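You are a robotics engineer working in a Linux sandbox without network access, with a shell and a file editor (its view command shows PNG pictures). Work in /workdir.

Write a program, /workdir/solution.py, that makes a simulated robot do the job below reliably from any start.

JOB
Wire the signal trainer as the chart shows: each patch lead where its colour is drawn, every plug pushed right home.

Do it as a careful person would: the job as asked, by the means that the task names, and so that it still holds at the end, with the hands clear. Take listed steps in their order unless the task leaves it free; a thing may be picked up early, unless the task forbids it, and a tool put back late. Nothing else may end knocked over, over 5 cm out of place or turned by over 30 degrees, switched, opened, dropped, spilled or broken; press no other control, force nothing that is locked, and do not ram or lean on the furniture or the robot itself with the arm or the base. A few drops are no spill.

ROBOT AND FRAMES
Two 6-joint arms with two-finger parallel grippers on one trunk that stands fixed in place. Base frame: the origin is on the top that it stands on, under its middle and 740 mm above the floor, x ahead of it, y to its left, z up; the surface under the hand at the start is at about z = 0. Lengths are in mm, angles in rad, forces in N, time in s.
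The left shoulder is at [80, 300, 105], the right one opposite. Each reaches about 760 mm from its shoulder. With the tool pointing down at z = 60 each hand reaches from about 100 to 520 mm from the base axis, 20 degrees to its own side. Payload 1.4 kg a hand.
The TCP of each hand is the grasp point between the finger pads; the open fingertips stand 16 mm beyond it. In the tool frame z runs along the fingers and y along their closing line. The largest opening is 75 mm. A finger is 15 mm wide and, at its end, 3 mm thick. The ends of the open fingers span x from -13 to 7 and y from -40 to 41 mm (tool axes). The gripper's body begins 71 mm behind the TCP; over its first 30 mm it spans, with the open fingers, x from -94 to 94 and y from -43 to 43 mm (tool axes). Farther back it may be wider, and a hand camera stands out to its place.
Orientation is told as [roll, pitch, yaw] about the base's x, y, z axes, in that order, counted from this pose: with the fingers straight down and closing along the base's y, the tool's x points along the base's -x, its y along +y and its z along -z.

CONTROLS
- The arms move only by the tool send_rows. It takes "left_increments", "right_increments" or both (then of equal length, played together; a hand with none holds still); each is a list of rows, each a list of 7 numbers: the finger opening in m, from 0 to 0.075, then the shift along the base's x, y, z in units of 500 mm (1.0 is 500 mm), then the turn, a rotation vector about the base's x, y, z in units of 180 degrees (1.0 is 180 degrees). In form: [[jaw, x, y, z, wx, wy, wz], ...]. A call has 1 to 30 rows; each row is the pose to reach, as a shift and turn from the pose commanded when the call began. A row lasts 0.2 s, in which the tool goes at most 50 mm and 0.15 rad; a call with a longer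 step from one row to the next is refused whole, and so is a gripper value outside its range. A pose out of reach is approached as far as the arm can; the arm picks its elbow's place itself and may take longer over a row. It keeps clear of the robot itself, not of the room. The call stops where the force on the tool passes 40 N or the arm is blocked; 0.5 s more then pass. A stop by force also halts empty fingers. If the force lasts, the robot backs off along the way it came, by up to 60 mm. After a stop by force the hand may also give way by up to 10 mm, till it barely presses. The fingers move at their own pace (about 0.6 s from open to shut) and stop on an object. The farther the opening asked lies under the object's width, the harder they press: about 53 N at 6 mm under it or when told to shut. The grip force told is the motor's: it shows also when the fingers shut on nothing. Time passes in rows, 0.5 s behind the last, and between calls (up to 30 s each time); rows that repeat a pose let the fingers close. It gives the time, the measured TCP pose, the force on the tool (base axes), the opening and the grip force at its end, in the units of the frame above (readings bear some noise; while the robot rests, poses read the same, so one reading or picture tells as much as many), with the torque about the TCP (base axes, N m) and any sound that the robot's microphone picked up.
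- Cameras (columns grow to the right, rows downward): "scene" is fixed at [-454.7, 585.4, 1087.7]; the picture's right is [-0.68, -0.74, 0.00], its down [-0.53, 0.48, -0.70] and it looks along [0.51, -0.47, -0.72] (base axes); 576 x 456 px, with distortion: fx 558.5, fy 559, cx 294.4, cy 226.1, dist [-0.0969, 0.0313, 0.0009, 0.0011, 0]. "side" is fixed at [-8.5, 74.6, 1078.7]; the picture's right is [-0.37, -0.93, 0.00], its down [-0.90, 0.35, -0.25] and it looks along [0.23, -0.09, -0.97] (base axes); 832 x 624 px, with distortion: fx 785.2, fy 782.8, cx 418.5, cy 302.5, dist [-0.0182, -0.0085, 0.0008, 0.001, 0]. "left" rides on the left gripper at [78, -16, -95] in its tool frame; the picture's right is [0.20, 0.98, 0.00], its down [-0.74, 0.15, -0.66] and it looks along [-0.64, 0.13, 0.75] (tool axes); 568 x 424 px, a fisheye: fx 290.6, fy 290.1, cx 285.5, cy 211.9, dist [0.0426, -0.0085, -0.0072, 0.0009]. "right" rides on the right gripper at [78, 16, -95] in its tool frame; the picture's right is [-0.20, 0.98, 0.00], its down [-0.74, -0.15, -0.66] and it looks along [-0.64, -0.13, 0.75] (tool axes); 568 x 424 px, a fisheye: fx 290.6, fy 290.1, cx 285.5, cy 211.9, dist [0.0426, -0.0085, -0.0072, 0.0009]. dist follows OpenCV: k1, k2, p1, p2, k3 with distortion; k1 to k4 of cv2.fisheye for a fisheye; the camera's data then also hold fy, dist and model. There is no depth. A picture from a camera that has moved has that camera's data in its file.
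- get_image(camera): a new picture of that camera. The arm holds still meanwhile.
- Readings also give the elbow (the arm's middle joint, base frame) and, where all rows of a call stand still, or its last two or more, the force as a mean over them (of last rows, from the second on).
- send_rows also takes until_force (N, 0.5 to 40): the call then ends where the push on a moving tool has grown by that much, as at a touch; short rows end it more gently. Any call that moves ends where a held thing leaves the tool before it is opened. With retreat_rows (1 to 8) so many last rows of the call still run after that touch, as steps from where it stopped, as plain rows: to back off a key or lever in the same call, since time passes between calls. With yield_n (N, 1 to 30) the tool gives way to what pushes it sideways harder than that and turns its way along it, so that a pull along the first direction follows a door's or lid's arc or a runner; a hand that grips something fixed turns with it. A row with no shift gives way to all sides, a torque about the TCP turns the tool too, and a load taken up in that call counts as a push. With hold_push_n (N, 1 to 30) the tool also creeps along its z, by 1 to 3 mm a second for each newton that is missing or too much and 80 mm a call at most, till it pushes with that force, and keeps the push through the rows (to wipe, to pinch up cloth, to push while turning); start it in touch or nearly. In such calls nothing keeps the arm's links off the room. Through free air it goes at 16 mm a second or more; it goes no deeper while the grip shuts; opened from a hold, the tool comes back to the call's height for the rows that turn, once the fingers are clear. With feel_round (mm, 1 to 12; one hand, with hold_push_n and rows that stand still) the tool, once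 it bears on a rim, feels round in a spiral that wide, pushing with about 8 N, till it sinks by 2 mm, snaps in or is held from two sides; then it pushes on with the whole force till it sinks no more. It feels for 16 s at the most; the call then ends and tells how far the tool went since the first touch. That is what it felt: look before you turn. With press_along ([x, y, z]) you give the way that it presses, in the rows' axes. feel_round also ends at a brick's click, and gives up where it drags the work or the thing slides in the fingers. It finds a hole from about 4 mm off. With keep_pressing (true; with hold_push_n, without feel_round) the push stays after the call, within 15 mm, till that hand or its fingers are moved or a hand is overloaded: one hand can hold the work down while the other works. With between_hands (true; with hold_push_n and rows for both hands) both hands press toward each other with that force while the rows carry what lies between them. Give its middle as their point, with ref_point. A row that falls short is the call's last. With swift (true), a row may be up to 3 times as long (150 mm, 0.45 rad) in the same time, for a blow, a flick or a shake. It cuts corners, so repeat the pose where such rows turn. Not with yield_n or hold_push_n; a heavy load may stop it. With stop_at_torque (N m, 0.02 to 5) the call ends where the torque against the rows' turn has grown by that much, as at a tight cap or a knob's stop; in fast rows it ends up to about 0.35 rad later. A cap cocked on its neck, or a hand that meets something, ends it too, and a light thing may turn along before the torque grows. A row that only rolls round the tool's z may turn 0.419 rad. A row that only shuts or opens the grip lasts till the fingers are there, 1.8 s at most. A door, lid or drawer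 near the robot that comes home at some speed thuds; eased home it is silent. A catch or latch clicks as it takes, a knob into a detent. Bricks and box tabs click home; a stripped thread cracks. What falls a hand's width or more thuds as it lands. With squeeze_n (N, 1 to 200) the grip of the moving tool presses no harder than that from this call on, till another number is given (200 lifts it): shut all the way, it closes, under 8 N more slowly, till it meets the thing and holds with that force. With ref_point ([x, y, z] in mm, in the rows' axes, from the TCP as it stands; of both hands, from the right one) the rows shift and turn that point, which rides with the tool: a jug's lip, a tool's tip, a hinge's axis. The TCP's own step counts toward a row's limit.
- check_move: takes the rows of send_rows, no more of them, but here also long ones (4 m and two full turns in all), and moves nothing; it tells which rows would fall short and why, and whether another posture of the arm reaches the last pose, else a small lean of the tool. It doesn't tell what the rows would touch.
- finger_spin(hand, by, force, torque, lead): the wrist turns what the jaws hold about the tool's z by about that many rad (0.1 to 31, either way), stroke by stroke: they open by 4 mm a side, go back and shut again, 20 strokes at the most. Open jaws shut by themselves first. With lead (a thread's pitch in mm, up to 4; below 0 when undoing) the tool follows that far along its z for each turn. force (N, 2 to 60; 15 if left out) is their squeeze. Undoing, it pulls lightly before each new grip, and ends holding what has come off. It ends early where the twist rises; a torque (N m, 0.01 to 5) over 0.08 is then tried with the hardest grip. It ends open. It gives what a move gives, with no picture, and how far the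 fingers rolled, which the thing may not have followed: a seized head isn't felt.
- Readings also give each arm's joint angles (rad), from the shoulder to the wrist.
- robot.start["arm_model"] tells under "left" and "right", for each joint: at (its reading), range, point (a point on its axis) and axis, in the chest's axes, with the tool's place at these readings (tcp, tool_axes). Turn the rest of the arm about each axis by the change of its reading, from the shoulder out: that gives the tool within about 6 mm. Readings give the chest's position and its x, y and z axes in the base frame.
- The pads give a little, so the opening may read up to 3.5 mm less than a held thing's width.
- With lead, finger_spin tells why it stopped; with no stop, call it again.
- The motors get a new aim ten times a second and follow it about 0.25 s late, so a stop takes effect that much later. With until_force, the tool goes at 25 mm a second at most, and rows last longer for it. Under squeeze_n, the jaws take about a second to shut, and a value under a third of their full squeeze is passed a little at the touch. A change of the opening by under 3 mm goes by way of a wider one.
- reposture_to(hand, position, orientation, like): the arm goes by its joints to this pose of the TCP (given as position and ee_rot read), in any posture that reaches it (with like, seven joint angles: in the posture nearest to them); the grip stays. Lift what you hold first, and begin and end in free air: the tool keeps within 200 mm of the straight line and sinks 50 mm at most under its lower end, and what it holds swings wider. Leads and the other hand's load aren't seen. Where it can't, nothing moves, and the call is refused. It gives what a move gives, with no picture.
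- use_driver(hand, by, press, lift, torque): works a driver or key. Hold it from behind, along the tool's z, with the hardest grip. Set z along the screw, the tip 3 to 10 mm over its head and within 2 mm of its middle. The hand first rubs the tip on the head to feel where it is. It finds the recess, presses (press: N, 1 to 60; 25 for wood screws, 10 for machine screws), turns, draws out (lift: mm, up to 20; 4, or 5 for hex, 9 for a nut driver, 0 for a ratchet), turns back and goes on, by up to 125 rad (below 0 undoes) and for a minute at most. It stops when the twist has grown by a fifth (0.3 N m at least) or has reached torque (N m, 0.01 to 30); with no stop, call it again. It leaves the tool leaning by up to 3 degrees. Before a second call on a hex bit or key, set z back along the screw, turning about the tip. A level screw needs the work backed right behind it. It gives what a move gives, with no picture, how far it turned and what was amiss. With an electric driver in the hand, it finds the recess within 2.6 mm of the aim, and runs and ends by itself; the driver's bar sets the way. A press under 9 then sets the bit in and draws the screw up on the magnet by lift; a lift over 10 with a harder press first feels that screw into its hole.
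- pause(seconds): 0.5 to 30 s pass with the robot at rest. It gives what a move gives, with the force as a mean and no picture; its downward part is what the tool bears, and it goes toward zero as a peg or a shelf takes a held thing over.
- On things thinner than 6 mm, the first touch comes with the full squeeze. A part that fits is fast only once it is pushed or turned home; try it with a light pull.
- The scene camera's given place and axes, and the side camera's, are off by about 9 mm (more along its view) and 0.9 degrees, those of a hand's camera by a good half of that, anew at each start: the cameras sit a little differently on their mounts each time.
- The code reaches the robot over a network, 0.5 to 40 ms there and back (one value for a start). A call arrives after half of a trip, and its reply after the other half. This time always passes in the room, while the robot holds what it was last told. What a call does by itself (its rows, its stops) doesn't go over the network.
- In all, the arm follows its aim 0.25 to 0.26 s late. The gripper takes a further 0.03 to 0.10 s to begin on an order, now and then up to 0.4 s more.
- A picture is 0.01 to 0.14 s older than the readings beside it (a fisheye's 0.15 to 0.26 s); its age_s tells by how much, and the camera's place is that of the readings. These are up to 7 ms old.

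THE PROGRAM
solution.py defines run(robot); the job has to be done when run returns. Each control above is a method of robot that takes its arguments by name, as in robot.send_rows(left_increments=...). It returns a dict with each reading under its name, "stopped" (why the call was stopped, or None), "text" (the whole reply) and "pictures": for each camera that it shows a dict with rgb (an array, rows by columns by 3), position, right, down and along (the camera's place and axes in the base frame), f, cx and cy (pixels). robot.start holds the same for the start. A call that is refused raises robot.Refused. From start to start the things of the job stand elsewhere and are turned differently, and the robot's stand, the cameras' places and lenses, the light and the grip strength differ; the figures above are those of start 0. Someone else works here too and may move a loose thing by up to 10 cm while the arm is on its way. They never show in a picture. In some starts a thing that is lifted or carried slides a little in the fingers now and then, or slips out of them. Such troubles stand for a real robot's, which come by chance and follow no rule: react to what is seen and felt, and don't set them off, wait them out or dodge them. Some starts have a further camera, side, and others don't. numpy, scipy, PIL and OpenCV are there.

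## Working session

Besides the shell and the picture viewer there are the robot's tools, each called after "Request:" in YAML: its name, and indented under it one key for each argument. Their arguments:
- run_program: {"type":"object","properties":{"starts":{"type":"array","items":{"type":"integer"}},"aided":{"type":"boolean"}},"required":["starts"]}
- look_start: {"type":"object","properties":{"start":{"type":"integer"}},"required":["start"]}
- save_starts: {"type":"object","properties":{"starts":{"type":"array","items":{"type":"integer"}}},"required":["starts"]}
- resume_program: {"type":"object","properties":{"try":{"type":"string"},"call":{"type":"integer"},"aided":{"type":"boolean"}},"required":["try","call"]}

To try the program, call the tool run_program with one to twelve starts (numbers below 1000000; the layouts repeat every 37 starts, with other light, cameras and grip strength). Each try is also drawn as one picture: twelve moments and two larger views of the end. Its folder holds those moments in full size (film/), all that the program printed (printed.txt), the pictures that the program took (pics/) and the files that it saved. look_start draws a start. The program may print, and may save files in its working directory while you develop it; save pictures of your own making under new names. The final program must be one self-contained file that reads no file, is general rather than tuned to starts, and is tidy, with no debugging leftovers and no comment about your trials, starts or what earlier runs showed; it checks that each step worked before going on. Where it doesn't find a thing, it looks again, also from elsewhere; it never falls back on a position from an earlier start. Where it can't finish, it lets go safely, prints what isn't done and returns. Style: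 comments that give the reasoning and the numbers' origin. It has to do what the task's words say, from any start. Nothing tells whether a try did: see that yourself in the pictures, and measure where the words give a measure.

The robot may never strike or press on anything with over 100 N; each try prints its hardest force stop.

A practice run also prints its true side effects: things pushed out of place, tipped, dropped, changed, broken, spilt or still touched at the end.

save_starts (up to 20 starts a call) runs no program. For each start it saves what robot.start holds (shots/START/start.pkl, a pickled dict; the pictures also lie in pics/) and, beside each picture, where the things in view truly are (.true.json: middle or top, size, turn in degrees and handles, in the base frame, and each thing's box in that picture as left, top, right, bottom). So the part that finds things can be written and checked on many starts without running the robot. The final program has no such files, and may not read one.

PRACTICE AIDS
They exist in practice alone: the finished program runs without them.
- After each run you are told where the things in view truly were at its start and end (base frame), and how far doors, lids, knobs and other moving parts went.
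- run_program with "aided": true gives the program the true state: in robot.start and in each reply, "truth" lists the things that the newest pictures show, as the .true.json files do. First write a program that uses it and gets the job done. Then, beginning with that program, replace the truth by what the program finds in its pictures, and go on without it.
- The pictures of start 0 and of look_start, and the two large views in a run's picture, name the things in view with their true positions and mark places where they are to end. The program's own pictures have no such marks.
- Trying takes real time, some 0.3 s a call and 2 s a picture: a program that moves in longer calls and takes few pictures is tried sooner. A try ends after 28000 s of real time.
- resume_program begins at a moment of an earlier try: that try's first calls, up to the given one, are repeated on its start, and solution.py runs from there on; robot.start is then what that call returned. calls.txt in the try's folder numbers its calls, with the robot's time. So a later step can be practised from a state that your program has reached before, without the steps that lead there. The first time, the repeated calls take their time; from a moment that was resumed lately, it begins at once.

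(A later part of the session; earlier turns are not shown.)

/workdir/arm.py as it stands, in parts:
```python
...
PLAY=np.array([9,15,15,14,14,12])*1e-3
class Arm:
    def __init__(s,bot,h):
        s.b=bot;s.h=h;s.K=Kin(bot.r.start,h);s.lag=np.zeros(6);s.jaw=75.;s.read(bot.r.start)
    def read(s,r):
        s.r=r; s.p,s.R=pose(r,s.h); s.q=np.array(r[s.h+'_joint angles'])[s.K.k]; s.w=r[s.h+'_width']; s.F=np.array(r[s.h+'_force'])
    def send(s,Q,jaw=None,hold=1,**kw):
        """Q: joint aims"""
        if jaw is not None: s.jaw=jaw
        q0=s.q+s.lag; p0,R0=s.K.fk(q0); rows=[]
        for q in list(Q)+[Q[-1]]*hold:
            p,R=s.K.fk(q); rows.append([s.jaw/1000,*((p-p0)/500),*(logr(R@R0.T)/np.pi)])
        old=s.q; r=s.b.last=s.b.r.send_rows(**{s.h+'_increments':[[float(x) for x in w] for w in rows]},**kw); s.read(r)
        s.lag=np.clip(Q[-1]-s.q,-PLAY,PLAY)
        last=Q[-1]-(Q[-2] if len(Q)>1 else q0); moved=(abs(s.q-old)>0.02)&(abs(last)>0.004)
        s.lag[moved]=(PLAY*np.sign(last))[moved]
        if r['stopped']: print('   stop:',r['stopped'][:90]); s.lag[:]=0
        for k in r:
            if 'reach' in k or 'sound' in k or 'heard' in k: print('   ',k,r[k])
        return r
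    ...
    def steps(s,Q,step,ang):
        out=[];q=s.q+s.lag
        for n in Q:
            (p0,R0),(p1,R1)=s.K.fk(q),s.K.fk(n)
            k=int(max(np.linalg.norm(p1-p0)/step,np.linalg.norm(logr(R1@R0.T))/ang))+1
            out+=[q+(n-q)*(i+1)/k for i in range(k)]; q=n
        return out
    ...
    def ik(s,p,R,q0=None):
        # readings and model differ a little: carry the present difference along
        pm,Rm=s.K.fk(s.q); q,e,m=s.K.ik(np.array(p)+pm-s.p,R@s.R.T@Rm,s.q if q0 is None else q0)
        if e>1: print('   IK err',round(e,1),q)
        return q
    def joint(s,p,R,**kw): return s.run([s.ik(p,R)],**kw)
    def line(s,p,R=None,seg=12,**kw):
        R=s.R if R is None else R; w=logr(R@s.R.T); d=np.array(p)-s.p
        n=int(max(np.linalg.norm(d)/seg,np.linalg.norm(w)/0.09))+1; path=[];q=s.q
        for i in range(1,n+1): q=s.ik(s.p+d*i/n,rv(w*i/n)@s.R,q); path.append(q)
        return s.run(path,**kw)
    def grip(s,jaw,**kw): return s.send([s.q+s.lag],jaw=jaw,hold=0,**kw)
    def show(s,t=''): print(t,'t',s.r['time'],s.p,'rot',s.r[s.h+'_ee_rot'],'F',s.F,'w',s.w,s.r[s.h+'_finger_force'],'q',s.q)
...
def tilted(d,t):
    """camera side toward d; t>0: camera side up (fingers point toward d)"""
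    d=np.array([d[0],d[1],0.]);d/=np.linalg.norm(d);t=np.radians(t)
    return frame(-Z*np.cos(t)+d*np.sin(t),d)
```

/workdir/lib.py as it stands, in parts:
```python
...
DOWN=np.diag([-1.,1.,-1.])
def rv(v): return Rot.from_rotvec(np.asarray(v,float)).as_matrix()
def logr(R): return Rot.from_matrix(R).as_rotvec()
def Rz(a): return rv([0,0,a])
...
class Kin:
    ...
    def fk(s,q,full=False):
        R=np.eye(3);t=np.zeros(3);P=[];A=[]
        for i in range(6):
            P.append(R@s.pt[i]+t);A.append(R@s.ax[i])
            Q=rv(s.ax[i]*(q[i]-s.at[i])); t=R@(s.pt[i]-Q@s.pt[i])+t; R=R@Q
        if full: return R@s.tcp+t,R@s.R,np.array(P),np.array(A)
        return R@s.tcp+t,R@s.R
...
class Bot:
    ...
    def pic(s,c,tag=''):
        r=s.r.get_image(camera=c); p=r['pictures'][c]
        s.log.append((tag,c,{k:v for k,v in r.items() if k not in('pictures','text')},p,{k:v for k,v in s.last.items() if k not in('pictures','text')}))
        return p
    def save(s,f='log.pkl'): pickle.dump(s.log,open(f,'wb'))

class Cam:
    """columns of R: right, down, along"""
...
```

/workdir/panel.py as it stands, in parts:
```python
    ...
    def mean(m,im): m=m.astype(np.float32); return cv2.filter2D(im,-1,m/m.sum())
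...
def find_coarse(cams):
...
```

View /workdir/v/a.png

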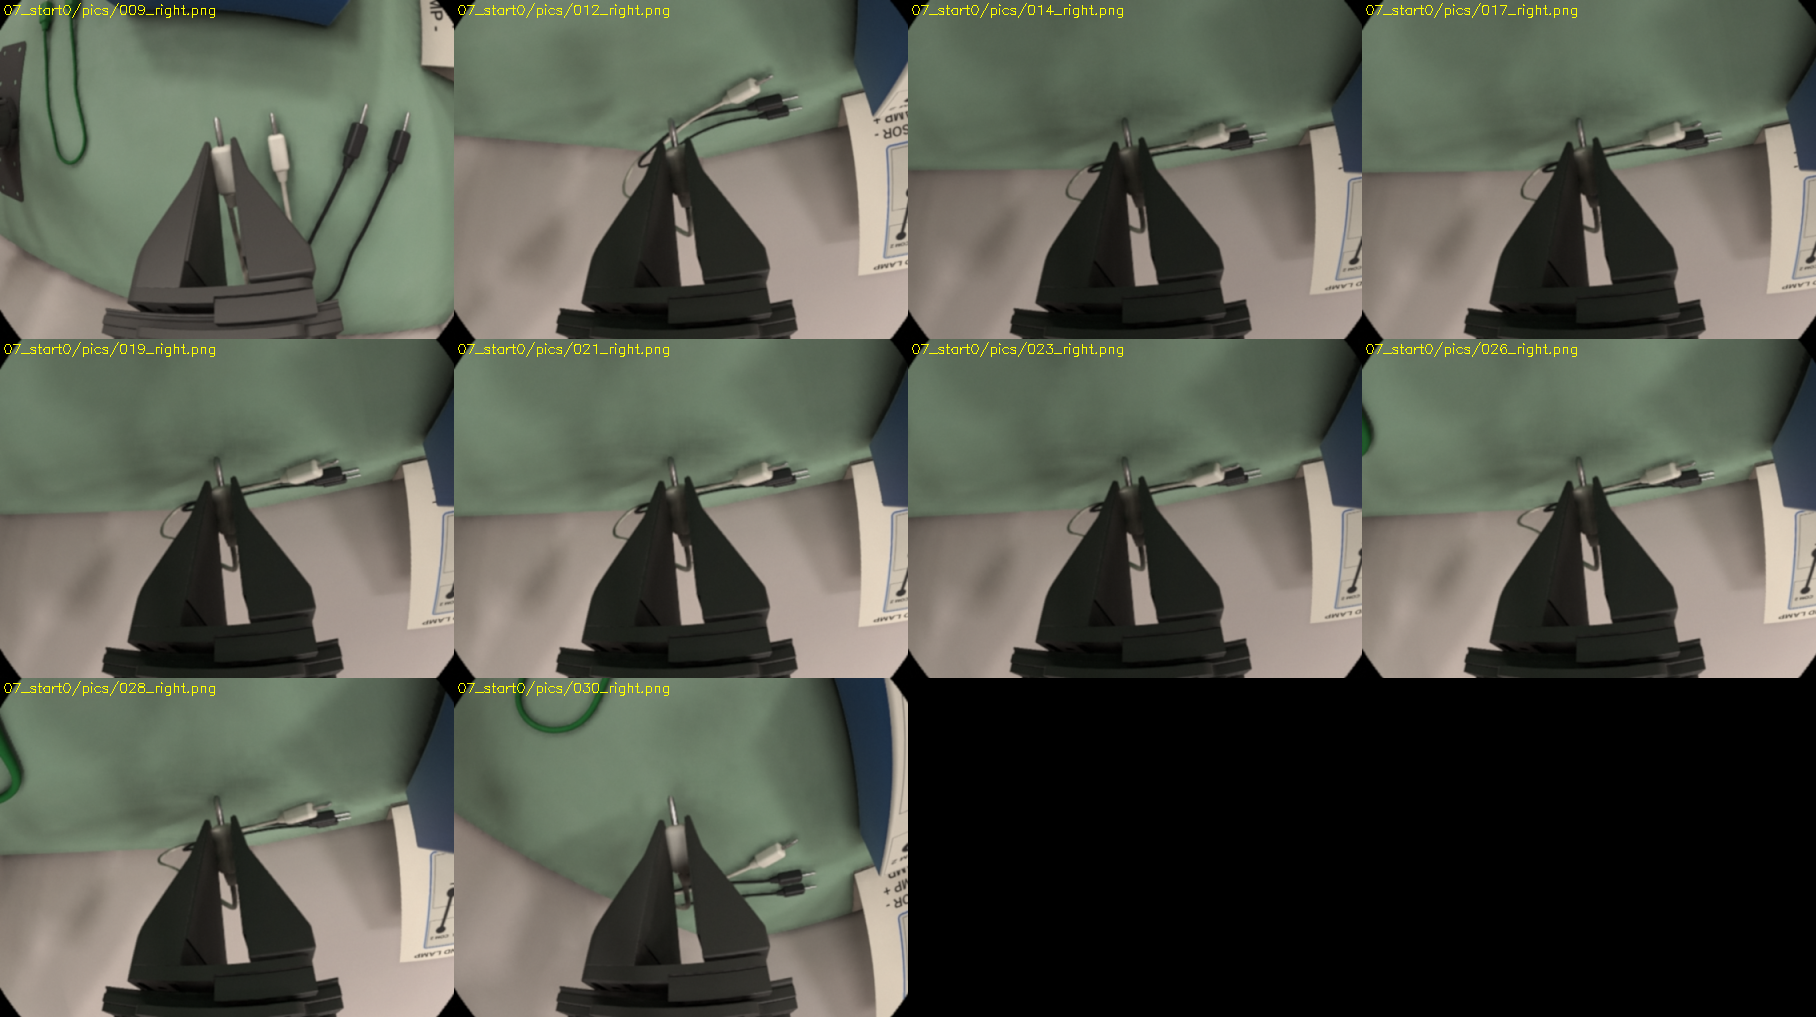

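```bash
cd /workdir; cat > t4.py <<'E'
from lib import *
rec=pickle.load(open('runs/004_start0/rec.pkl','rb')); st=pickle.load(open('shots/0/start.pkl','rb')); K=Kin(st,'right')
T=[];E=[];D=[]
for qc,q,F,M,p,r in rec:
    pp,R,P,A=K.fk(q,True); J=np.vstack([np.cross(A,pp-P).T/1000,A.T]); T.append(J.T@np.r_[F,M]);E.append(qc-q); D.append(np.r_[pp-p,1000*logr(R@(Rot.from_euler('xyz',r).as_matrix()@DOWN).T)])
T=np.array(T);E=np.array(E)
for i in range(6):
    c=np.polyfit(E[:,i],T[:,i],1); print(i,c,np.std(T[:,i]-np.polyval(c,E[:,i])).round(3))
print(np.mean(D,0),np.std(D,0))
for l in pickle.load(open('runs/007_start0/log.pkl','rb'))+pickle.load(open('runs/003_start0/log.pkl','rb')):
    q=np.array(l[4]['right_joint angles'])[K.k]; print(K.fk(q)[0]-l[4]['right_position'],end=' ')
E
python3 t4.py
```

```text
0 [-41.01   0.  ] 0.19
1 [-39.54  -0.43] 0.484
2 [-48.58  -0.7 ] 0.674
3 [-8.84 -0.58] 0.524
4 [ 6.6  -0.01] 0.11
5 [-6.86  0.03] 0.063
[ 0.12  0.03 -0.1  -0.2   0.18 -0.2 ] [0.21 0.25 0.26 0.91 1.12 1.05]
[ 0.19 -0.31  0.05] [ 0.53 -0.26  0.18] [ 0.33  0.64 -0.09] [ 0.25 -0.31 -0.1 ] [-0.08 -0.15  0.03] [ 0.52  0.04 -0.16] [0.03 0.03 0.28] [ 0.35  0.13 -0.2 ] [ 0.    0.12 -0.27] [ 0.13 -0.37 -0.49] [-0.14  0.26  0.02] [-0.01 -0.18 -0.16] 
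```

```bash
cd /workdir; python3 - <<'E'
s=open('arm.py').read()
s=s.replace("s.lag=np.clip(Q[-1]-s.q,-PLAY,PLAY)","s.lag=Q[-1]-s.q if contact else np.clip(Q[-1]-s.q,-PLAY,PLAY)")
s=s.replace("        s.lag[moved]=(PLAY*np.sign(last))[moved]","        if not contact: s.lag[moved]=(PLAY*np.sign(last))[moved]")
s=s.replace("def send(s,Q,jaw=None,hold=1,**kw):","def send(s,Q,jaw=None,hold=1,contact=False,**kw):")
s=s.replace("    def grip(","""    def jac(s,q=None,tip=(0,0,0)):
        p,R,P,A=s.K.fk(s.q if q is None else q,True); return np.cross(A,p+R@tip-P).T/1000
    def grip(""")
open('arm.py','w').write(s)
E
cat > solution.py <<'E'
import os,sys
sys.path.insert(0,'/workdir')
from arm import *
KP=np.array([80,80,80,10,10,10.])
def run(robot):
    b=Bot(robot); A=Arm(b,'right'); rec=[]
    for d,t in(((-1,0),-35),((-.5,.8),-35),((-.5,-.8),-35)):
        R=tilted(d,t)
        A.joint([290,-330,70],R,jaw=0); A.line([290,-330,30],R)
        A.line([290,-330,-10],R,until_force=8,step=4); A.show('touch')
        q=A.q.copy(); J=A.jac(tip=(7,0,16))
        for F in ([0,0,-5],[0,0,-10],[0,0,-15],[0,0,-20],[0,0,-25],[6,0,-25],[-6,0,-25],[0,6,-25],[0,-6,-25],[0,0,-15],[0,0,0]):
            A.send(A.steps([q+J.T@F/KP],20,0.1),contact=True,hold=3)
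            print(F,A.p,A.F,A.r['right_ft_torque'],(A.lag*1000).round(),((A.q-q)*1000).round())
            rec.append((A.q,A.lag.copy(),A.F,A.r['right_ft_torque']))
        A.line(A.p+[0,0,50])
    pickle.dump(rec,open('rec.pkl','wb'))
E
```

```text
(no output)
```

Request:
run_program:
  starts: [0]

```text
start 0: the program ran to its end; ended at 74 s after 45 calls; force stops 1, the hardest at 48 N; side effects: none; picture: runs/008_start0/film.png
truly, at the start (base frame, mm): red patch lead middle [176.0, 173.0, 3.0]; red banana plug middle [140.0, 76.0, 6.0], turned -105.0 degrees; red banana plug middle [179.0, 69.0, 6.0], turned -107.0 degrees; green patch lead middle [174.0, -263.0, 3.0]; green banana plug middle [128.0, -171.0, 6.0], turned -65.0 degrees; green banana plug middle [166.0, -160.0, 6.0], turned -74.0 degrees; yellow patch lead middle [316.0, 271.0, 3.0]; yellow banana plug middle [323.0, 168.0, 6.0], turned -59.0 degrees; yellow banana plug middle [362.0, 178.0, 6.0], turned -78.0 degrees; white patch lead middle [393.0, -386.0, 4.0]; white banana plug middle [339.0, -294.0, 6.0], turned -90.0 degrees; white banana plug middle [378.0, -286.0, 6.0], turned 125.0 degrees; blue patch lead middle [456.0, 305.0, 3.0]; blue banana plug middle [407.0, 214.0, 6.0], turned -110.0 degrees; blue banana plug middle [445.0, 202.0, 6.0], turned -102.0 degrees; black patch lead middle [447.0, -365.0, 4.0]
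truly, at the end (base frame, mm): red patch lead middle [176.0, 173.0, 3.0]; red banana plug middle [140.0, 76.0, 6.0], turned -105.0 degrees; red banana plug middle [179.0, 69.0, 6.0], turned -107.0 degrees; green patch lead middle [174.0, -263.0, 3.0]; green banana plug middle [128.0, -171.0, 6.0], turned -65.0 degrees; green banana plug middle [166.0, -160.0, 6.0], turned -74.0 degrees; yellow patch lead middle [316.0, 271.0, 3.0]; yellow banana plug middle [323.0, 168.0, 6.0], turned -59.0 degrees; yellow banana plug middle [362.0, 178.0, 6.0], turned -78.0 degrees; white patch lead middle [393.0, -386.0, 4.0]; white banana plug middle [339.0, -294.0, 6.0], turned -90.0 degrees; white banana plug middle [378.0, -286.0, 6.0], turned 125.0 degrees; blue patch lead middle [456.0, 305.0, 3.0]; blue banana plug middle [407.0, 214.0, 6.0], turned -110.0 degrees; blue banana plug middle [445.0, 202.0, 6.0], turned -102.0 degrees; black patch lead middle [447.0, -365.0, 4.0]
, 0.02] [  -1.   56.   75.  113. -130.    2.] [ 1.  9. 10.  9. -7. -2.]
[6, 0, -25] [ 288.9 -328.8   10. ] [-4.3  1.  20.9] [-0.17, -0.11, -0.04] [   2.   48.   53.  -25. -127.   24.] [ 0.  9.  5. -1. -9.  2.]
[-6, 0, -25] [ 282.2 -331.7    7.5] [ 5.6 -0.2 22.8] [-0.19, -0.27, -0.01] [   4.   64.   99.  259. -134.  -21.] [-6.  9. 14. 12. -5. -5.]
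[0, 6, -25] [ 285.5 -328.3    8.8] [ 1.1 -5.2 20.1] [-0.31, -0.2, -0.07] [  16.   55.   76.   98. -233.   16.] [  1.   9.   7.   9. -12.   0.]
[0, -6, -25] [ 284.4 -332.3    8.6] [-0.2  5.3 18.9] [-0.04, -0.29, -0.04] [-11.  59.  78. 131. -32. -13.] [-6.  7. 10.  7.  2. -3.]
[0, 0, -15] [ 288.3 -329.6   12. ] [-0.6 -1.  12.4] [-0.08, -0.16, -0.03] [  2.  42.  46.  69. -75.   2.] [-2. -3.  5.  4. -7. -2.]
[0, 0, 0] [ 290.7 -330.8   13.3] [-3.4  0.1  1.1] [0.02, -0.08, -0.07] [ 2.  5. -3.  5.  0.  0.] [-2. -5.  3. -5.  0.  0.]
   stop: stopped in row 8 (right hand): the force on the tool changed by as much as was asked; the 
touch t 55.3 [ 289.8 -329.    18.4] rot [0.0, -0.618, 1.014] F [-0.7  0.2  1.2] w 0.0 0.3 q [-0.39 -0.15  2.43  0.75  0.96 -1.36]
[0, 0, -5] [ 289.  -330.1   18.1] [0.5 3.1 2.9] [-0.01, -0.03, -0.06] [ 3. 13. 15.  8. 27.  2.] [-3.  0.  0.  2.  4. -2.]
[0, 0, -10] [ 288.3 -330.5   17.9] [1.4 3.1 6.6] [-0.03, 0.03, -0.04] [ 3. 25. 29. 17. 56.  0.] [-3.  1.  2.  3.  7.  0.]
[0, 0, -15] [ 288.  -330.1   17.5] [ 2.   0.1 11.6] [0.09, -0.01, 0.0] [ 1. 37. 44. 27. 85.  0.] [-1.  1.  2.  3.  9.  0.]
[0, 0, -20] [ 287.2 -330.7   16.9] [ 2.3  0.3 15.8] [0.06, 0.0, -0.01] [  3.  50.  59.  35. 114.   0.] [-3.  1.  2.  5. 11.  0.]
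[0, 0, -25] [ 285.  -330.3   14.6] [ 2.5  3.5 19.2] [-0.06, -0.03, 0.01] [  5.  56.  71.  43. 144.   0.] [-5.  8.  6.  7. 13.  0.]
[6, 0, -25] [ 289.  -331.1   17.1] [-1.6 -1.  21.5] [0.09, 0.05, 0.01] [  5.  56.  47. -87. 112. -24.] [-3.  1.  4. -3.  9. -2.]
[-6, 0, -25] [ 282.3 -329.4   12.8] [ 8.5  2.8 21.3] [-0.07, -0.15, 0.0] [  3.  61.  91. 179. 179.  24.] [-5. 10. 11. 10. 14.  2.]
[0, 6, -25] [ 283.7 -327.5   13.4] [ 0.7 -1.1 20. ] [-0.21, -0.19, 0.02] [15. 55. 78. 97. 49. 14.] [ 2. 12.  9.  9.  7.  2.]
[0, -6, -25] [ 287.3 -332.    14.5] [ 0.7  6.3 22.3] [0.12, -0.13, 0.07] [-12.  51.  62.  -5. 241. -16.] [-5. 10.  4. -2. 16.  0.]
[0, 0, -15] [ 287.8 -330.5   17.3] [-1.4  2.  12.3] [-0.04, -0.11, 0.05] [ 3. 38. 42. 27. 85.  0.] [-3.  0.  4.  3.  9.  0.]
[0, 0, 0] [ 289.6 -329.    18.4] [-0.2 -0.3 -0.4] [0.05, -0.08, 0.04] [ 0.  2. -2.  0.  0. -2.] [ 0. -2.  2.  0.  0.  2.]
```

```bash
cd /workdir; head -16 runs/008_start0/printed.txt | cut -c1-200; cat > t4.py <<'E'
from lib import *
rec=pickle.load(open('runs/008_start0/rec.pkl','rb'))[11:]; st=pickle.load(open('shots/0/start.pkl','rb')); K=Kin(st,'right')
T=[];E=[]
for q,lag,F,M in rec:
    pp,R,P,A=K.fk(q,True); J=np.vstack([np.cross(A,pp-P).T/1000,A.T]); T.append(J.T@np.r_[F,M]);E.append(lag)
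T=np.array(T);E=np.array(E)
for i in range(6):
    c=np.polyfit(E[:,i],T[:,i],1); print(i,c,np.std(T[:,i]-np.polyval(c,E[:,i])).round(3))
E
python3 t4.py
```

```text
   stop: stopped in row 8 (right hand): the force on the tool changed by as much as was asked; the 
touch t 5.5 [ 288.8 -327.9   15.6] rot [0.01, -0.602, -0.003] F [ 0.1 -1.   1.4] w 0.0 40.2 q [-0.17 -0.47  2.69  0.32  1.47 -0.14]
[0, 0, -5] [ 288.2 -328.    15. ] [ 5.1 -2.5  5.2] [0.05, 0.08, 0.05] [-3. 13. 21. 49. -2. -0.] [3. 0. 0. 2. 7. 0.]
[0, 0, -10] [ 287.4 -328.2   14.3] [ 3.4 -4.8  8. ] [0.0, -0.01, 0.1] [ -7.  27.  40. 100.  -2.  -0.] [ 7.  0.  2.  2. 12.  0.]
    right hand out of reach, approached as far as the arm can row 1 (row 1: the arm would meet the robot's body; short by 7.0 mm and 0.035 rad)
[0, 0, -15] [ 287.2 -328.2   14.2] [ 4.1 -3.1  8.2] [-0.01, 0.0, 0.09] [-10.  40.  59. 151.  -3.  -3.] [10.  0.  3.  2. 18.  2.]
    right hand out of reach, approached as far as the arm can row 1 (row 1: the arm would meet the robot's body; short by 13.0 mm and 0.035 rad)
[0, 0, -20] [ 287.2 -328.2   14.1] [ 2.  -2.8  9.4] [0.01, 0.0, 0.09] [-10.  53.  80. 202.   2.  -3.] [10.  0.  3.  2. 18.  2.]
    right hand out of reach, approached as far as the arm can row 1 (row 1: the arm would meet the robot's body; short by 11.0 mm and 0.035 rad)
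[0, 0, -25] [ 287.2 -328.2   14.1] [ 1.7 -2.  10.3] [0.03, 0.01, 0.12] [-10.  67. 101. 253.   7.  -3.] [10.  0.  3.  2. 18.  2.]
[6, 0, -25] [ 287.9 -327.7   12.8] [-13.   -0.3  23.1] [-0.05, 0.08, 0.05] [-10.  48.  76. 117.  -6.  -3.] [12. 11.  3. -5. 16.  2.]
    right hand out of reach, approached as far as the arm can row 3 (row 3: the arm would meet the robot's body; short by 9.0 mm and 0.035 rad)
[-6, 0, -25] [ 287.3 -328.3   14.3] [ 0.9 -2.2 10.1] [-0.02, -0.02, 0.07] [-12.  75. 126. 395.  21.  -3.] [10.  0.  3.  2. 19.  2.]
[0, 6, -25] [ 287.7 -326.2   12.6] [-18.   -3.   29.6] [-0.17, 0.1, 0.2] [  5.  56. 105. 284. -99.  -1.] [12. 12.  3. -5. 16. 30.]
   stop: stopped in row 3 (right hand): the force on the tool passed its limit at 48 N (the reading
[0, -6, -25] [ 288.6 -332.    14.6] [-1.4  0.5  0. ] [-0.07, 0.04, 0.01] [0. 0. 0. 0. 0. 0.] [ 3.  4.  0. -3. 31.  7.]
0 [-60.55   0.31] 0.44
1 [-81.03   0.24] 0.359
2 [-80.3    0.11] 0.608
3 [-9.11 -0.19] 0.373
4 [-10.41  -0.08] 0.173
5 [-7.94  0.01] 0.08
```

```bash
cd /workdir; python3 - <<'E'
s=open('arm.py').read()
s=s.replace("    def grip(","""    def press(s,p,R,F,tip=(0,0,0),n=4,q0=None,**kw):
        q=s.ik(p,R,q0); aim=q+s.jac(q,tip).T@np.array(F,float)/KP; a0=s.q+s.lag
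        return s.send(s.steps([a0+(aim-a0)*(i+1)/n for i in range(n)],35,0.11),contact=True,**kw)
    def grip(""").replace("class Arm:","KP=np.array([80,80,80,10,10,10.])\nclass Arm:")
open('arm.py','w').write(s)
E
cat > solution.py <<'E'
import os,sys
sys.path.insert(0,'/workdir')
from arm import *
def plugs(b,A,tag):
    r=b.r.get_image(camera='right')
    t=min((t for t in r['truth'] if 'plug' in t['name']),key=lambda t:np.linalg.norm(A.p-t['centre']))
    print(tag,A.p,'tooltilt',round(np.degrees(np.arccos(-A.R[2,2]))),'F',A.F,'w',A.w,A.r['right_finger_force'],t['centre'],t['tilt'],t['foot_top_z'],'inhand',(A.R.T@(t['centre']-A.p)).round())
def run(robot):
    b=Bot(robot); A=Arm(b,'right'); L=Arm(b,'left')
    d=np.array([-.33,.94,0]); c=np.array([339,-294,6])-5*d+[4,1.5,0]
    R=tilted(d,30)
    A.joint(c+[0,0,110],R,jaw=30); A.line(c+[0,0,35],R); A.line(c+[0,0,35],R)
    A.line(c+[0,0,0],R,until_force=8,step=4); A.show('touch')
    A.grip(0,squeeze_n=8); A.show('grip')
    A.line(A.p+[0,0,50]); plugs(b,A,'lift')
    d=np.array([-.9,.43,0])
    R2=tilted(d,-44); A.line([350,-310,60],R2); plugs(b,A,'over')
    A.line([350,-310,15],R2,until_force=5,step=4); plugs(b,A,'touch')
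    p=A.p.copy(); tip=(15,0,22)
    for k,F in enumerate((5,8,8,8,8,8)):
        A.press(p+d*7*k,R2,[0,0,-F]+d*2,tip);plugs(b,A,'drag')
    A.press(A.p,A.R,[0,0,0])
    A.line(A.p+[0,0,40],tilted(d,-15)); plugs(b,A,'up'); b.pic('side')
    b.save()
E
```

```text
(no output)
```

Request:
run_program:
  starts: [0]
  aided: true

```text
start 0: the program ran to its end; ended at 33 s after 27 calls; force stops 0; side effects: white patch a is still touched; picture: runs/009_start0/film.png
truly, at the start (base frame, mm): red patch lead middle [176.0, 173.0, 3.0]; red banana plug middle [140.0, 76.0, 6.0], turned -105.0 degrees; red banana plug middle [179.0, 69.0, 6.0], turned -107.0 degrees; green patch lead middle [174.0, -263.0, 3.0]; green banana plug middle [128.0, -171.0, 6.0], turned -65.0 degrees; green banana plug middle [166.0, -160.0, 6.0], turned -74.0 degrees; yellow patch lead middle [316.0, 271.0, 3.0]; yellow banana plug middle [323.0, 168.0, 6.0], turned -59.0 degrees; yellow banana plug middle [362.0, 178.0, 6.0], turned -78.0 degrees; white patch lead middle [393.0, -386.0, 4.0]; white banana plug middle [339.0, -294.0, 6.0], turned -90.0 degrees; white banana plug middle [378.0, -286.0, 6.0], turned 125.0 degrees; blue patch lead middle [456.0, 305.0, 3.0]; blue banana plug middle [407.0, 214.0, 6.0], turned -110.0 degrees; blue banana plug middle [445.0, 202.0, 6.0], turned -102.0 degrees; black patch lead middle [447.0, -365.0, 4.0]
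truly, at the end (base frame, mm): red patch lead middle [176.0, 173.0, 3.0]; red banana plug middle [140.0, 76.0, 6.0], turned -105.0 degrees; red banana plug middle [179.0, 69.0, 6.0], turned -107.0 degrees; green patch lead middle [174.0, -263.0, 3.0]; green banana plug middle [128.0, -171.0, 6.0], turned -65.0 degrees; green banana plug middle [166.0, -160.0, 6.0], turned -74.0 degrees; yellow patch lead middle [316.0, 271.0, 3.0]; yellow banana plug middle [323.0, 168.0, 6.0], turned -59.0 degrees; yellow banana plug middle [362.0, 178.0, 6.0], turned -78.0 degrees; white patch lead middle [385.0, -366.0, 35.0]; white banana plug middle [317.0, -295.0, 55.0], turned 151.0 degrees; white banana plug middle [390.0, -273.0, 6.0], turned 23.0 degrees; blue patch lead middle [456.0, 305.0, 3.0]; blue banana plug middle [407.0, 214.0, 6.0], turned -110.0 degrees; blue banana plug middle [445.0, 202.0, 6.0], turned -102.0 degrees; black patch lead middle [435.0, -364.0, 6.0]
   stop: stopped in row 13 (right hand): the force on the tool changed by as much as was asked; the
touch t 9.5 [ 346.5 -296.8   22.8] rot [0.012, 0.526, -1.229] F [0.5 0.2 1.1] w 30.0 0.1 q [-0.33  0.5   1.81  1.16  1.16  0.83]
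grip t 11.4 [ 346.6 -297.1   22.9] rot [0.012, 0.526, -1.23] F [ 0.3 -0.6  0.5] w 11.4 16.7 q [-0.33  0.5   1.81  1.16  1.16  0.83]
lift [ 346.8 -296.4   70. ] tooltilt 30 F [ 0.6 -1.  -4.7] w 11.7 11.2 [343.0, -293.0, 53.0] 90 [47.0, 59.0] inhand [-5. -3. 17.]
over [ 348.5 -309.4   61.1] tooltilt 44 F [ 4.  -0.5  0.3] w 11.7 11.6 [355.0, -314.0, 56.0] 17 [30.0, 82.0] inhand [-2. -1.  9.]
   stop: stopped in row 12 (right hand): the force on the tool changed by as much as was asked; the
touch [ 351.6 -310.4   29.6] tooltilt 45 F [ 2.3 -0.8 -2.1] w 11.7 10.5 [358.0, -315.0, 25.0] 17 [-2.0, 51.0] inhand [-2. -1.  9.]
drag [ 349.9 -310.    28.3] tooltilt 44 F [ 2.5 -0.9  2.1] w 11.7 11.1 [358.0, -315.0, 24.0] 17 [-2.0, 51.0] inhand [-4. -1. 10.]
drag [ 345.4 -308.1   27.6] tooltilt 44 F [ 7.7 -2.2  6.1] w 11.7 11.3 [354.0, -313.0, 24.0] 17 [-2.0, 50.0] inhand [-5. -1.  9.]
drag [ 338.8 -305.3   27.7] tooltilt 43 F [ 7.5 -3.2  5.3] w 11.7 11.5 [348.0, -310.0, 24.0] 17 [-2.0, 50.0] inhand [-5. -0. 10.]
drag [ 331.5 -301.7   27.7] tooltilt 43 F [ 7.1 -1.9  6.2] w 11.7 11.1 [341.0, -307.0, 24.0] 18 [-2.0, 50.0] inhand [-5. -1. 10.]
drag [ 325.2 -297.9   27.8] tooltilt 43 F [ 7.4 -3.3  7.2] w 11.7 11.3 [335.0, -303.0, 24.0] 17 [-2.0, 50.0] inhand [-5. -0. 10.]
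drag [ 318.5 -295.    28.1] tooltilt 43 F [ 7.  -3.2  5.4] w 11.7 11.1 [328.0, -300.0, 24.0] 17 [-2.0, 50.0] inhand [-5. -0. 10.]
up [ 314.4 -293.2   66.1] tooltilt 14 F [-5.8  2.2 -2.6] w 11.7 10.9 [317.0, -295.0, 55.0] 47 [33.0, 77.0] inhand [-0. -0. 12.]
```

```bash
cd /workdir; cat > t5.py <<'E'
from arm import *
st=pickle.load(open('shots/0/start.pkl','rb')); K=Kin(st,'right')
def ok(p,R):
    best=None
    for q6 in(-1.5,1.5):
        q0=K.at.copy();q0[5]=q6; q,e,m=K.ik(np.array(p,float),R,q0)
        if e<1 and m>0.07: return True
    return False
print('columns: camera-side azimuth from the direction to the base, 0..180 step 15')
for z in(15,):
  for t in(35,25,15,0,-25,-45):
    print('z',z,'tilt',t,' '.join(f'{r}:'+''.join('#' if ok([60+r,-300,z],tilted([-np.cos(a),np.sin(a)],t)) else '.' for a in np.radians(np.arange(0,181,15))) for r in(150,200,250,300,350,400,450,500,550,600)))
for z in(70,120):
  for t in(0,-15,-30):
    print('z',z,'tilt',t,' '.join(f'{r}:'+''.join('#' if ok([60+r,-300,z],tilted([-np.cos(a),np.sin(a)],t)) else '.' for a in np.radians(np.arange(0,181,15))) for r in(150,200,250,300,350,400,450,500,550,600)))
E
python3 t5.py
```

```text
columns: camera-side azimuth from the direction to the base, 0..180 step 15
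z 15 tilt 35 150:###########.. 200:##########... 250:.#########... 300:...######.... 350:.....####.... 400:.....####.... 450:......###.... 500:.......##.... 550:........#.... 600:.............
z 15 tilt 25 150:###########.. 200:##########... 250:##########... 300:#########.... 350:...######.... 400:.....####.... 450:......###.... 500:.......##.... 550:........#.... 600:.............
z 15 tilt 15 150:##########... 200:##########... 250:#########.... 300:#########.... 350:#########.... 400:...######.... 450:.....####.... 500:......###.... 550:........#.... 600:.............
z 15 tilt 0 150:#########.... 200:#########.... 250:#########.... 300:#########.... 350:#########.... 400:########..... 450:########..... 500:......##..... 550:............. 600:.............
z 15 tilt -25 150:#######...... 200:#######...... 250:########..... 300:########..... 350:########..... 400:########..... 450:########..... 500:######....... 550:####......... 600:.............
z 15 tilt -45 150:#####........ 200:######....... 250:######....... 300:#######...... 350:#######...... 400:#######...... 450:#######...... 500:######....... 550:#####........ 600:####.........
z 70 tilt 0 150:#########.... 200:#########.... 250:#########.... 300:#########.... 350:#########.... 400:########..... 450:.....###..... 500:............. 550:............. 600:.............
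z 70 tilt -15 150:########..... 200:########..... 250:########..... 300:########..... 350:########..... 400:########..... 450:#######...... 500:####......... 550:............. 600:.............
z 70 tilt -30 150:#######...... 200:#######...... 250:#######...... 300:#######...... 350:#######...... 400:#######...... 450:#######...... 500:######....... 550:####......... 600:.............
z 120 tilt 0 150:#########.... 200:#########.... 250:#########.... 300:#########.... 350:#########.... 400:.....###..... 450:............. 500:............. 550:............. 600:.............
z 120 tilt -15 150:#######...... 200:########..... 250:########..... 300:########..... 350:########..... 400:#######...... 450:#####........ 500:............. 550:............. 600:.............
z 120 tilt -30 150:######....... 200:#######...... 250:#######...... 300:#######...... 350:#######...... 400:######....... 450:######....... 500:#####........ 550:##........... 600:.............
```

```bash
cd /workdir; cat > solution.py <<'E'
import os,sys
sys.path.insert(0,'/workdir')
from arm import *
from panel import *
def run(robot):
    b=Bot(robot); rng=np.random.default_rng(1)
    sc,t,yaw=find_coarse([Cam(robot.start['pictures']['scene'])]); print(sc,t,yaw); out={'t':t,'yaw':yaw,'start':robot.start,'v':[]}
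    for h in (['right','left'] if t[1]>-150 else ['right']):
        A=Arm(b,h); base=A.K.pt[0]; q0=A.q.copy(); n=0; poses=[]
        while len(poses)<16:
            p=t+Rz(yaw)@[rng.uniform(-130,-30),rng.uniform(-170,170),rng.uniform(75,130)]
            d=(base-p)*[1,1,0]; r=np.linalg.norm(d); az=rng.uniform(-1.9,1.9); d=Rz(az)@d/r
            R=Rz(0)@rv(d*rng.uniform(-.25,.25))@tilted(d,rng.uniform(-30,25))
            q,e,m=A.K.ik(p,R)
            cam=p+R@[90,0,-110]; c=R@[-.64,0,.75]; look=cam+c*(50-cam[2])/c[2]; l=Rz(-yaw)@(look-t)
            if e<.5 and m>.08 and cam[2]>140 and np.linalg.norm((cam-base)[:2])>190 and -160<l[0]<60 and abs(l[1])<170 and np.linalg.norm(cam[:2])>130: poses.append(q)
        poses.sort(key=lambda q:q[5])
        for q in poses:
            A.run([q],hold=3,jaw=[75,30,12,0][n%4]); n+=1
            p=b.pic(h); out['v'].append((h,A.q,A.lag.copy(),A.p,A.R,A.w,p))
        A.run([q0],jaw=75)
    pickle.dump(out,open('cal.pkl','wb'))
E
```

```text
(no output)
```

Request:
run_program:
  starts: [0,1,7,13]

```text
start 0: the program ran to its end; ended at 86 s after 66 calls; force stops 0; side effects: none; picture: runs/010_start0/film.png
truly, at the start (base frame, mm): red patch lead middle [176.0, 173.0, 3.0]; red banana plug middle [140.0, 76.0, 6.0], turned -105.0 degrees; red banana plug middle [179.0, 69.0, 6.0], turned -107.0 degrees; green patch lead middle [174.0, -263.0, 3.0]; green banana plug middle [128.0, -171.0, 6.0], turned -65.0 degrees; green banana plug middle [166.0, -160.0, 6.0], turned -74.0 degrees; yellow patch lead middle [316.0, 271.0, 3.0]; yellow banana plug middle [323.0, 168.0, 6.0], turned -59.0 degrees; yellow banana plug middle [362.0, 178.0, 6.0], turned -78.0 degrees; white patch lead middle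 [393.0, -386.0, 4.0]; white banana plug middle [339.0, -294.0, 6.0], turned -90.0 degrees; white banana plug middle [378.0, -286.0, 6.0], turned 125.0 degrees; blue patch lead middle [456.0, 305.0, 3.0]; blue banana plug middle [407.0, 214.0, 6.0], turned -110.0 degrees; blue banana plug middle [445.0, 202.0, 6.0], turned -102.0 degrees; black patch lead middle [447.0, -365.0, 4.0]
truly, at the end (base frame, mm): red patch lead middle [176.0, 173.0, 3.0]; red banana plug middle [140.0, 76.0, 6.0], turned -105.0 degrees; red banana plug middle [179.0, 69.0, 6.0], turned -107.0 degrees; green patch lead middle [174.0, -263.0, 3.0]; green banana plug middle [128.0, -171.0, 6.0], turned -65.0 degrees; green banana plug middle [166.0, -160.0, 6.0], turned -74.0 degrees; yellow patch lead middle [316.0, 271.0, 3.0]; yellow banana plug middle [323.0, 168.0, 6.0], turned -59.0 degrees; yellow banana plug middle [362.0, 178.0, 6.0], turned -78.0 degrees; white patch lead middle [393.0, -386.0, 4.0]; white banana plug middle [339.0, -294.0, 6.0], turned -90.0 degrees; white banana plug middle [378.0, -286.0, 6.0], turned 125.0 degrees; blue patch lead middle [456.0, 305.0, 3.0]; blue banana plug middle [407.0, 214.0, 6.0], turned -110.0 degrees; blue banana plug middle [445.0, 202.0, 6.0], turned -102.0 degrees; black patch lead middle [447.0, -365.0, 4.0]
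9.529515 [368. -32.  50.] 0.008726646259971648

start 1: the program ran to its end; ended at 86 s after 66 calls; force stops 0; side effects: none; picture: runs/010_start1/film.png
truly, at the start (base frame, mm): red patch lead middle [233.0, 291.0, 3.0]; red banana plug middle [213.0, 189.0, 6.0], turned -96.0 degrees; red banana plug middle [253.0, 189.0, 6.0], turned -98.0 degrees; green patch lead middle [181.0, -274.0, 3.0]; green banana plug middle [213.0, -176.0, 6.0], turned -110.0 degrees; green banana plug middle [248.0, -196.0, 6.0], turned -119.0 degrees; yellow patch lead middle [321.0, 248.0, 3.0]; yellow banana plug middle [301.0, 147.0, 6.0], turned -75.0 degrees; yellow banana plug middle [341.0, 147.0, 6.0], turned -93.0 degrees; white patch lead middle [303.0, -342.0, 3.0]; white banana plug middle [290.0, -240.0, 6.0], turned -84.0 degrees; white banana plug middle [330.0, -242.0, 6.0], turned -93.0 degrees; blue patch lead middle [408.0, 271.0, 3.0]; blue banana plug middle [389.0, 169.0, 6.0], turned -93.0 degrees; blue banana plug middle [429.0, 169.0, 6.0], turned -85.0 degrees; black patch lead middle [475.0, -384.0, 3.0]
truly, at the end (base frame, mm): red patch lead middle [233.0, 291.0, 3.0]; red banana plug middle [213.0, 189.0, 6.0], turned -96.0 degrees; red banana plug middle [253.0, 189.0, 6.0], turned -98.0 degrees; green patch lead middle [181.0, -274.0, 3.0]; green banana plug middle [213.0, -176.0, 6.0], turned -110.0 degrees; green banana plug middle [248.0, -196.0, 6.0], turned -119.0 degrees; yellow patch lead middle [321.0, 248.0, 3.0]; yellow banana plug middle [301.0, 147.0, 6.0], turned -75.0 degrees; yellow banana plug middle [341.0, 147.0, 6.0], turned -93.0 degrees; white patch lead middle [303.0, -342.0, 3.0];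 white banana plug middle [290.0, -240.0, 6.0], turned -84.0 degrees; white banana plug middle [330.0, -242.0, 6.0], turned -93.0 degrees; blue patch lead middle [408.0, 271.0, 3.0]; blue banana plug middle [389.0, 169.0, 6.0], turned -93.0 degrees; blue banana plug middle [429.0, 169.0, 6.0], turned -85.0 degrees; black patch lead middle [475.0, -384.0, 3.0]
11.44635 [434. -64.  50.] 0.008726646259971648

start 7: the program ran to its end; ended at 48 s after 33 calls; force stops 0; side effects: none; picture: runs/010_start7/film.png
truly, at the start (base frame, mm): red patch lead middle [142.0, -73.0, 3.0]; red banana plug middle [149.0, -177.0, 6.0], turned -80.0 degrees; red banana plug middle [188.0, -166.0, 6.0], turned -83.0 degrees; green patch lead middle [247.0, -663.0, 3.0]; green banana plug middle [184.0, -581.0, 6.0], turned -54.0 degrees; green banana plug middle [220.0, -563.0, 6.0], turned -63.0 degrees; yellow patch lead middle [305.0, -7.0, 3.0]; yellow banana plug middle [325.0, -108.0, 6.0], turned -52.0 degrees; yellow banana plug middle [362.0, -93.0, 6.0], turned -71.0 degrees; white patch lead middle [380.0, -660.0, 3.0]; white banana plug middle [329.0, -570.0, 6.0], turned -62.0 degrees; white banana plug middle [368.0, -557.0, 6.0], turned -70.0 degrees; blue patch lead middle [408.0, -39.0, 3.0]; blue banana plug middle [421.0, -142.0, 6.0], turned -75.0 degrees; blue banana plug middle [459.0, -129.0, 6.0], turned -67.0 degrees; black patch lead middle [455.0, -632.0, 3.0]
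truly, at the end (base frame, mm): red patch lead middle [142.0, -73.0, 3.0]; red banana plug middle [149.0, -177.0, 6.0], turned -80.0 degrees; red banana plug middle [188.0, -166.0, 6.0], turned -83.0 degrees; green patch lead middle [247.0, -663.0, 3.0]; green banana plug middle [184.0, -581.0, 6.0], turned -54.0 degrees; green banana plug middle [220.0, -563.0, 6.0], turned -63.0 degrees; yellow patch lead middle [305.0, -7.0, 3.0]; yellow banana plug middle [325.0, -108.0, 6.0], turned -52.0 degrees; yellow banana plug middle [362.0, -93.0, 6.0], turned -71.0 degrees; white patch lead middle [380.0, -660.0, 3.0]; white banana plug middle [329.0, -570.0, 6.0], turned -62.0 degrees; white banana plug middle [368.0, -557.0, 6.0], turned -70.0 degrees; blue patch lead middle [408.0, -39.0, 3.0]; blue banana plug middle [421.0, -142.0, 6.0], turned -75.0 degrees; blue banana plug middle [459.0, -129.0, 6.0], turned -67.0 degrees; black patch lead middle [455.0, -632.0, 3.0]
10.719576 [ 402. -372.   50.] 0.008726646259971648

start 13: the program ran to its end; ended at 48 s after 33 calls; force stops 0; side effects: none; picture: runs/010_start13/film.png
truly, at the start (base frame, mm): red patch lead middle [187.0, -144.0, 3.0]; red banana plug middle [165.0, -245.0, 6.0], turned -97.0 degrees; red banana plug middle [205.0, -246.0, 6.0], turned -99.0 degrees; green patch lead middle [285.0, -712.0, 3.0]; green banana plug middle [229.0, -625.0, 6.0], turned -59.0 degrees; green banana plug middle [266.0, -610.0, 6.0], turned -68.0 degrees; yellow patch lead middle [400.0, -66.0, 4.0]; yellow banana plug middle [373.0, -167.0, 6.0], turned -44.0 degrees; yellow banana plug middle [413.0, -167.0, 6.0], turned 79.0 degrees; white patch lead middle [421.0, -719.0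, 3.0]; white banana plug middle [371.0, -629.0, 6.0], turned -63.0 degrees; white banana plug middle [409.0, -617.0, 6.0], turned -72.0 degrees; blue patch lead middle [453.0, -66.0, 4.0]; blue banana plug middle [453.0, -167.0, 6.0], turned 14.0 degrees; blue banana plug middle [492.0, -164.0, 6.0], turned -60.0 degrees; black patch lead middle [495.0, -727.0, 3.0]
truly, at the end (base frame, mm): red patch lead middle [187.0, -144.0, 3.0]; red banana plug middle [165.0, -245.0, 6.0], turned -97.0 degrees; red banana plug middle [205.0, -246.0, 6.0], turned -99.0 degrees; green patch lead middle [285.0, -712.0, 3.0]; green banana plug middle [229.0, -625.0, 6.0], turned -59.0 degrees; green banana plug middle [266.0, -610.0, 6.0], turned -68.0 degrees; yellow patch lead middle [400.0, -66.0, 4.0]; yellow banana plug middle [373.0, -167.0, 6.0], turned -44.0 degrees; yellow banana plug middle [413.0, -167.0, 6.0], turned 79.0 degrees; white patch lead middle [421.0, -719.0, 3.0]; white banana plug middle [371.0, -629.0, 6.0], turned -63.0 degrees; white banana plug middle [409.0, -617.0, 6.0], turned -72.0 degrees; blue patch lead middle [453.0, -66.0, 4.0]; blue banana plug middle [453.0, -167.0, 6.0], turned 14.0 degrees; blue banana plug middle [492.0, -164.0, 6.0], turned -60.0 degrees; black patch lead middle [495.0, -727.0, 3.0]
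10.832973 [ 388. -422.   50.] -0.017453292519943295
```

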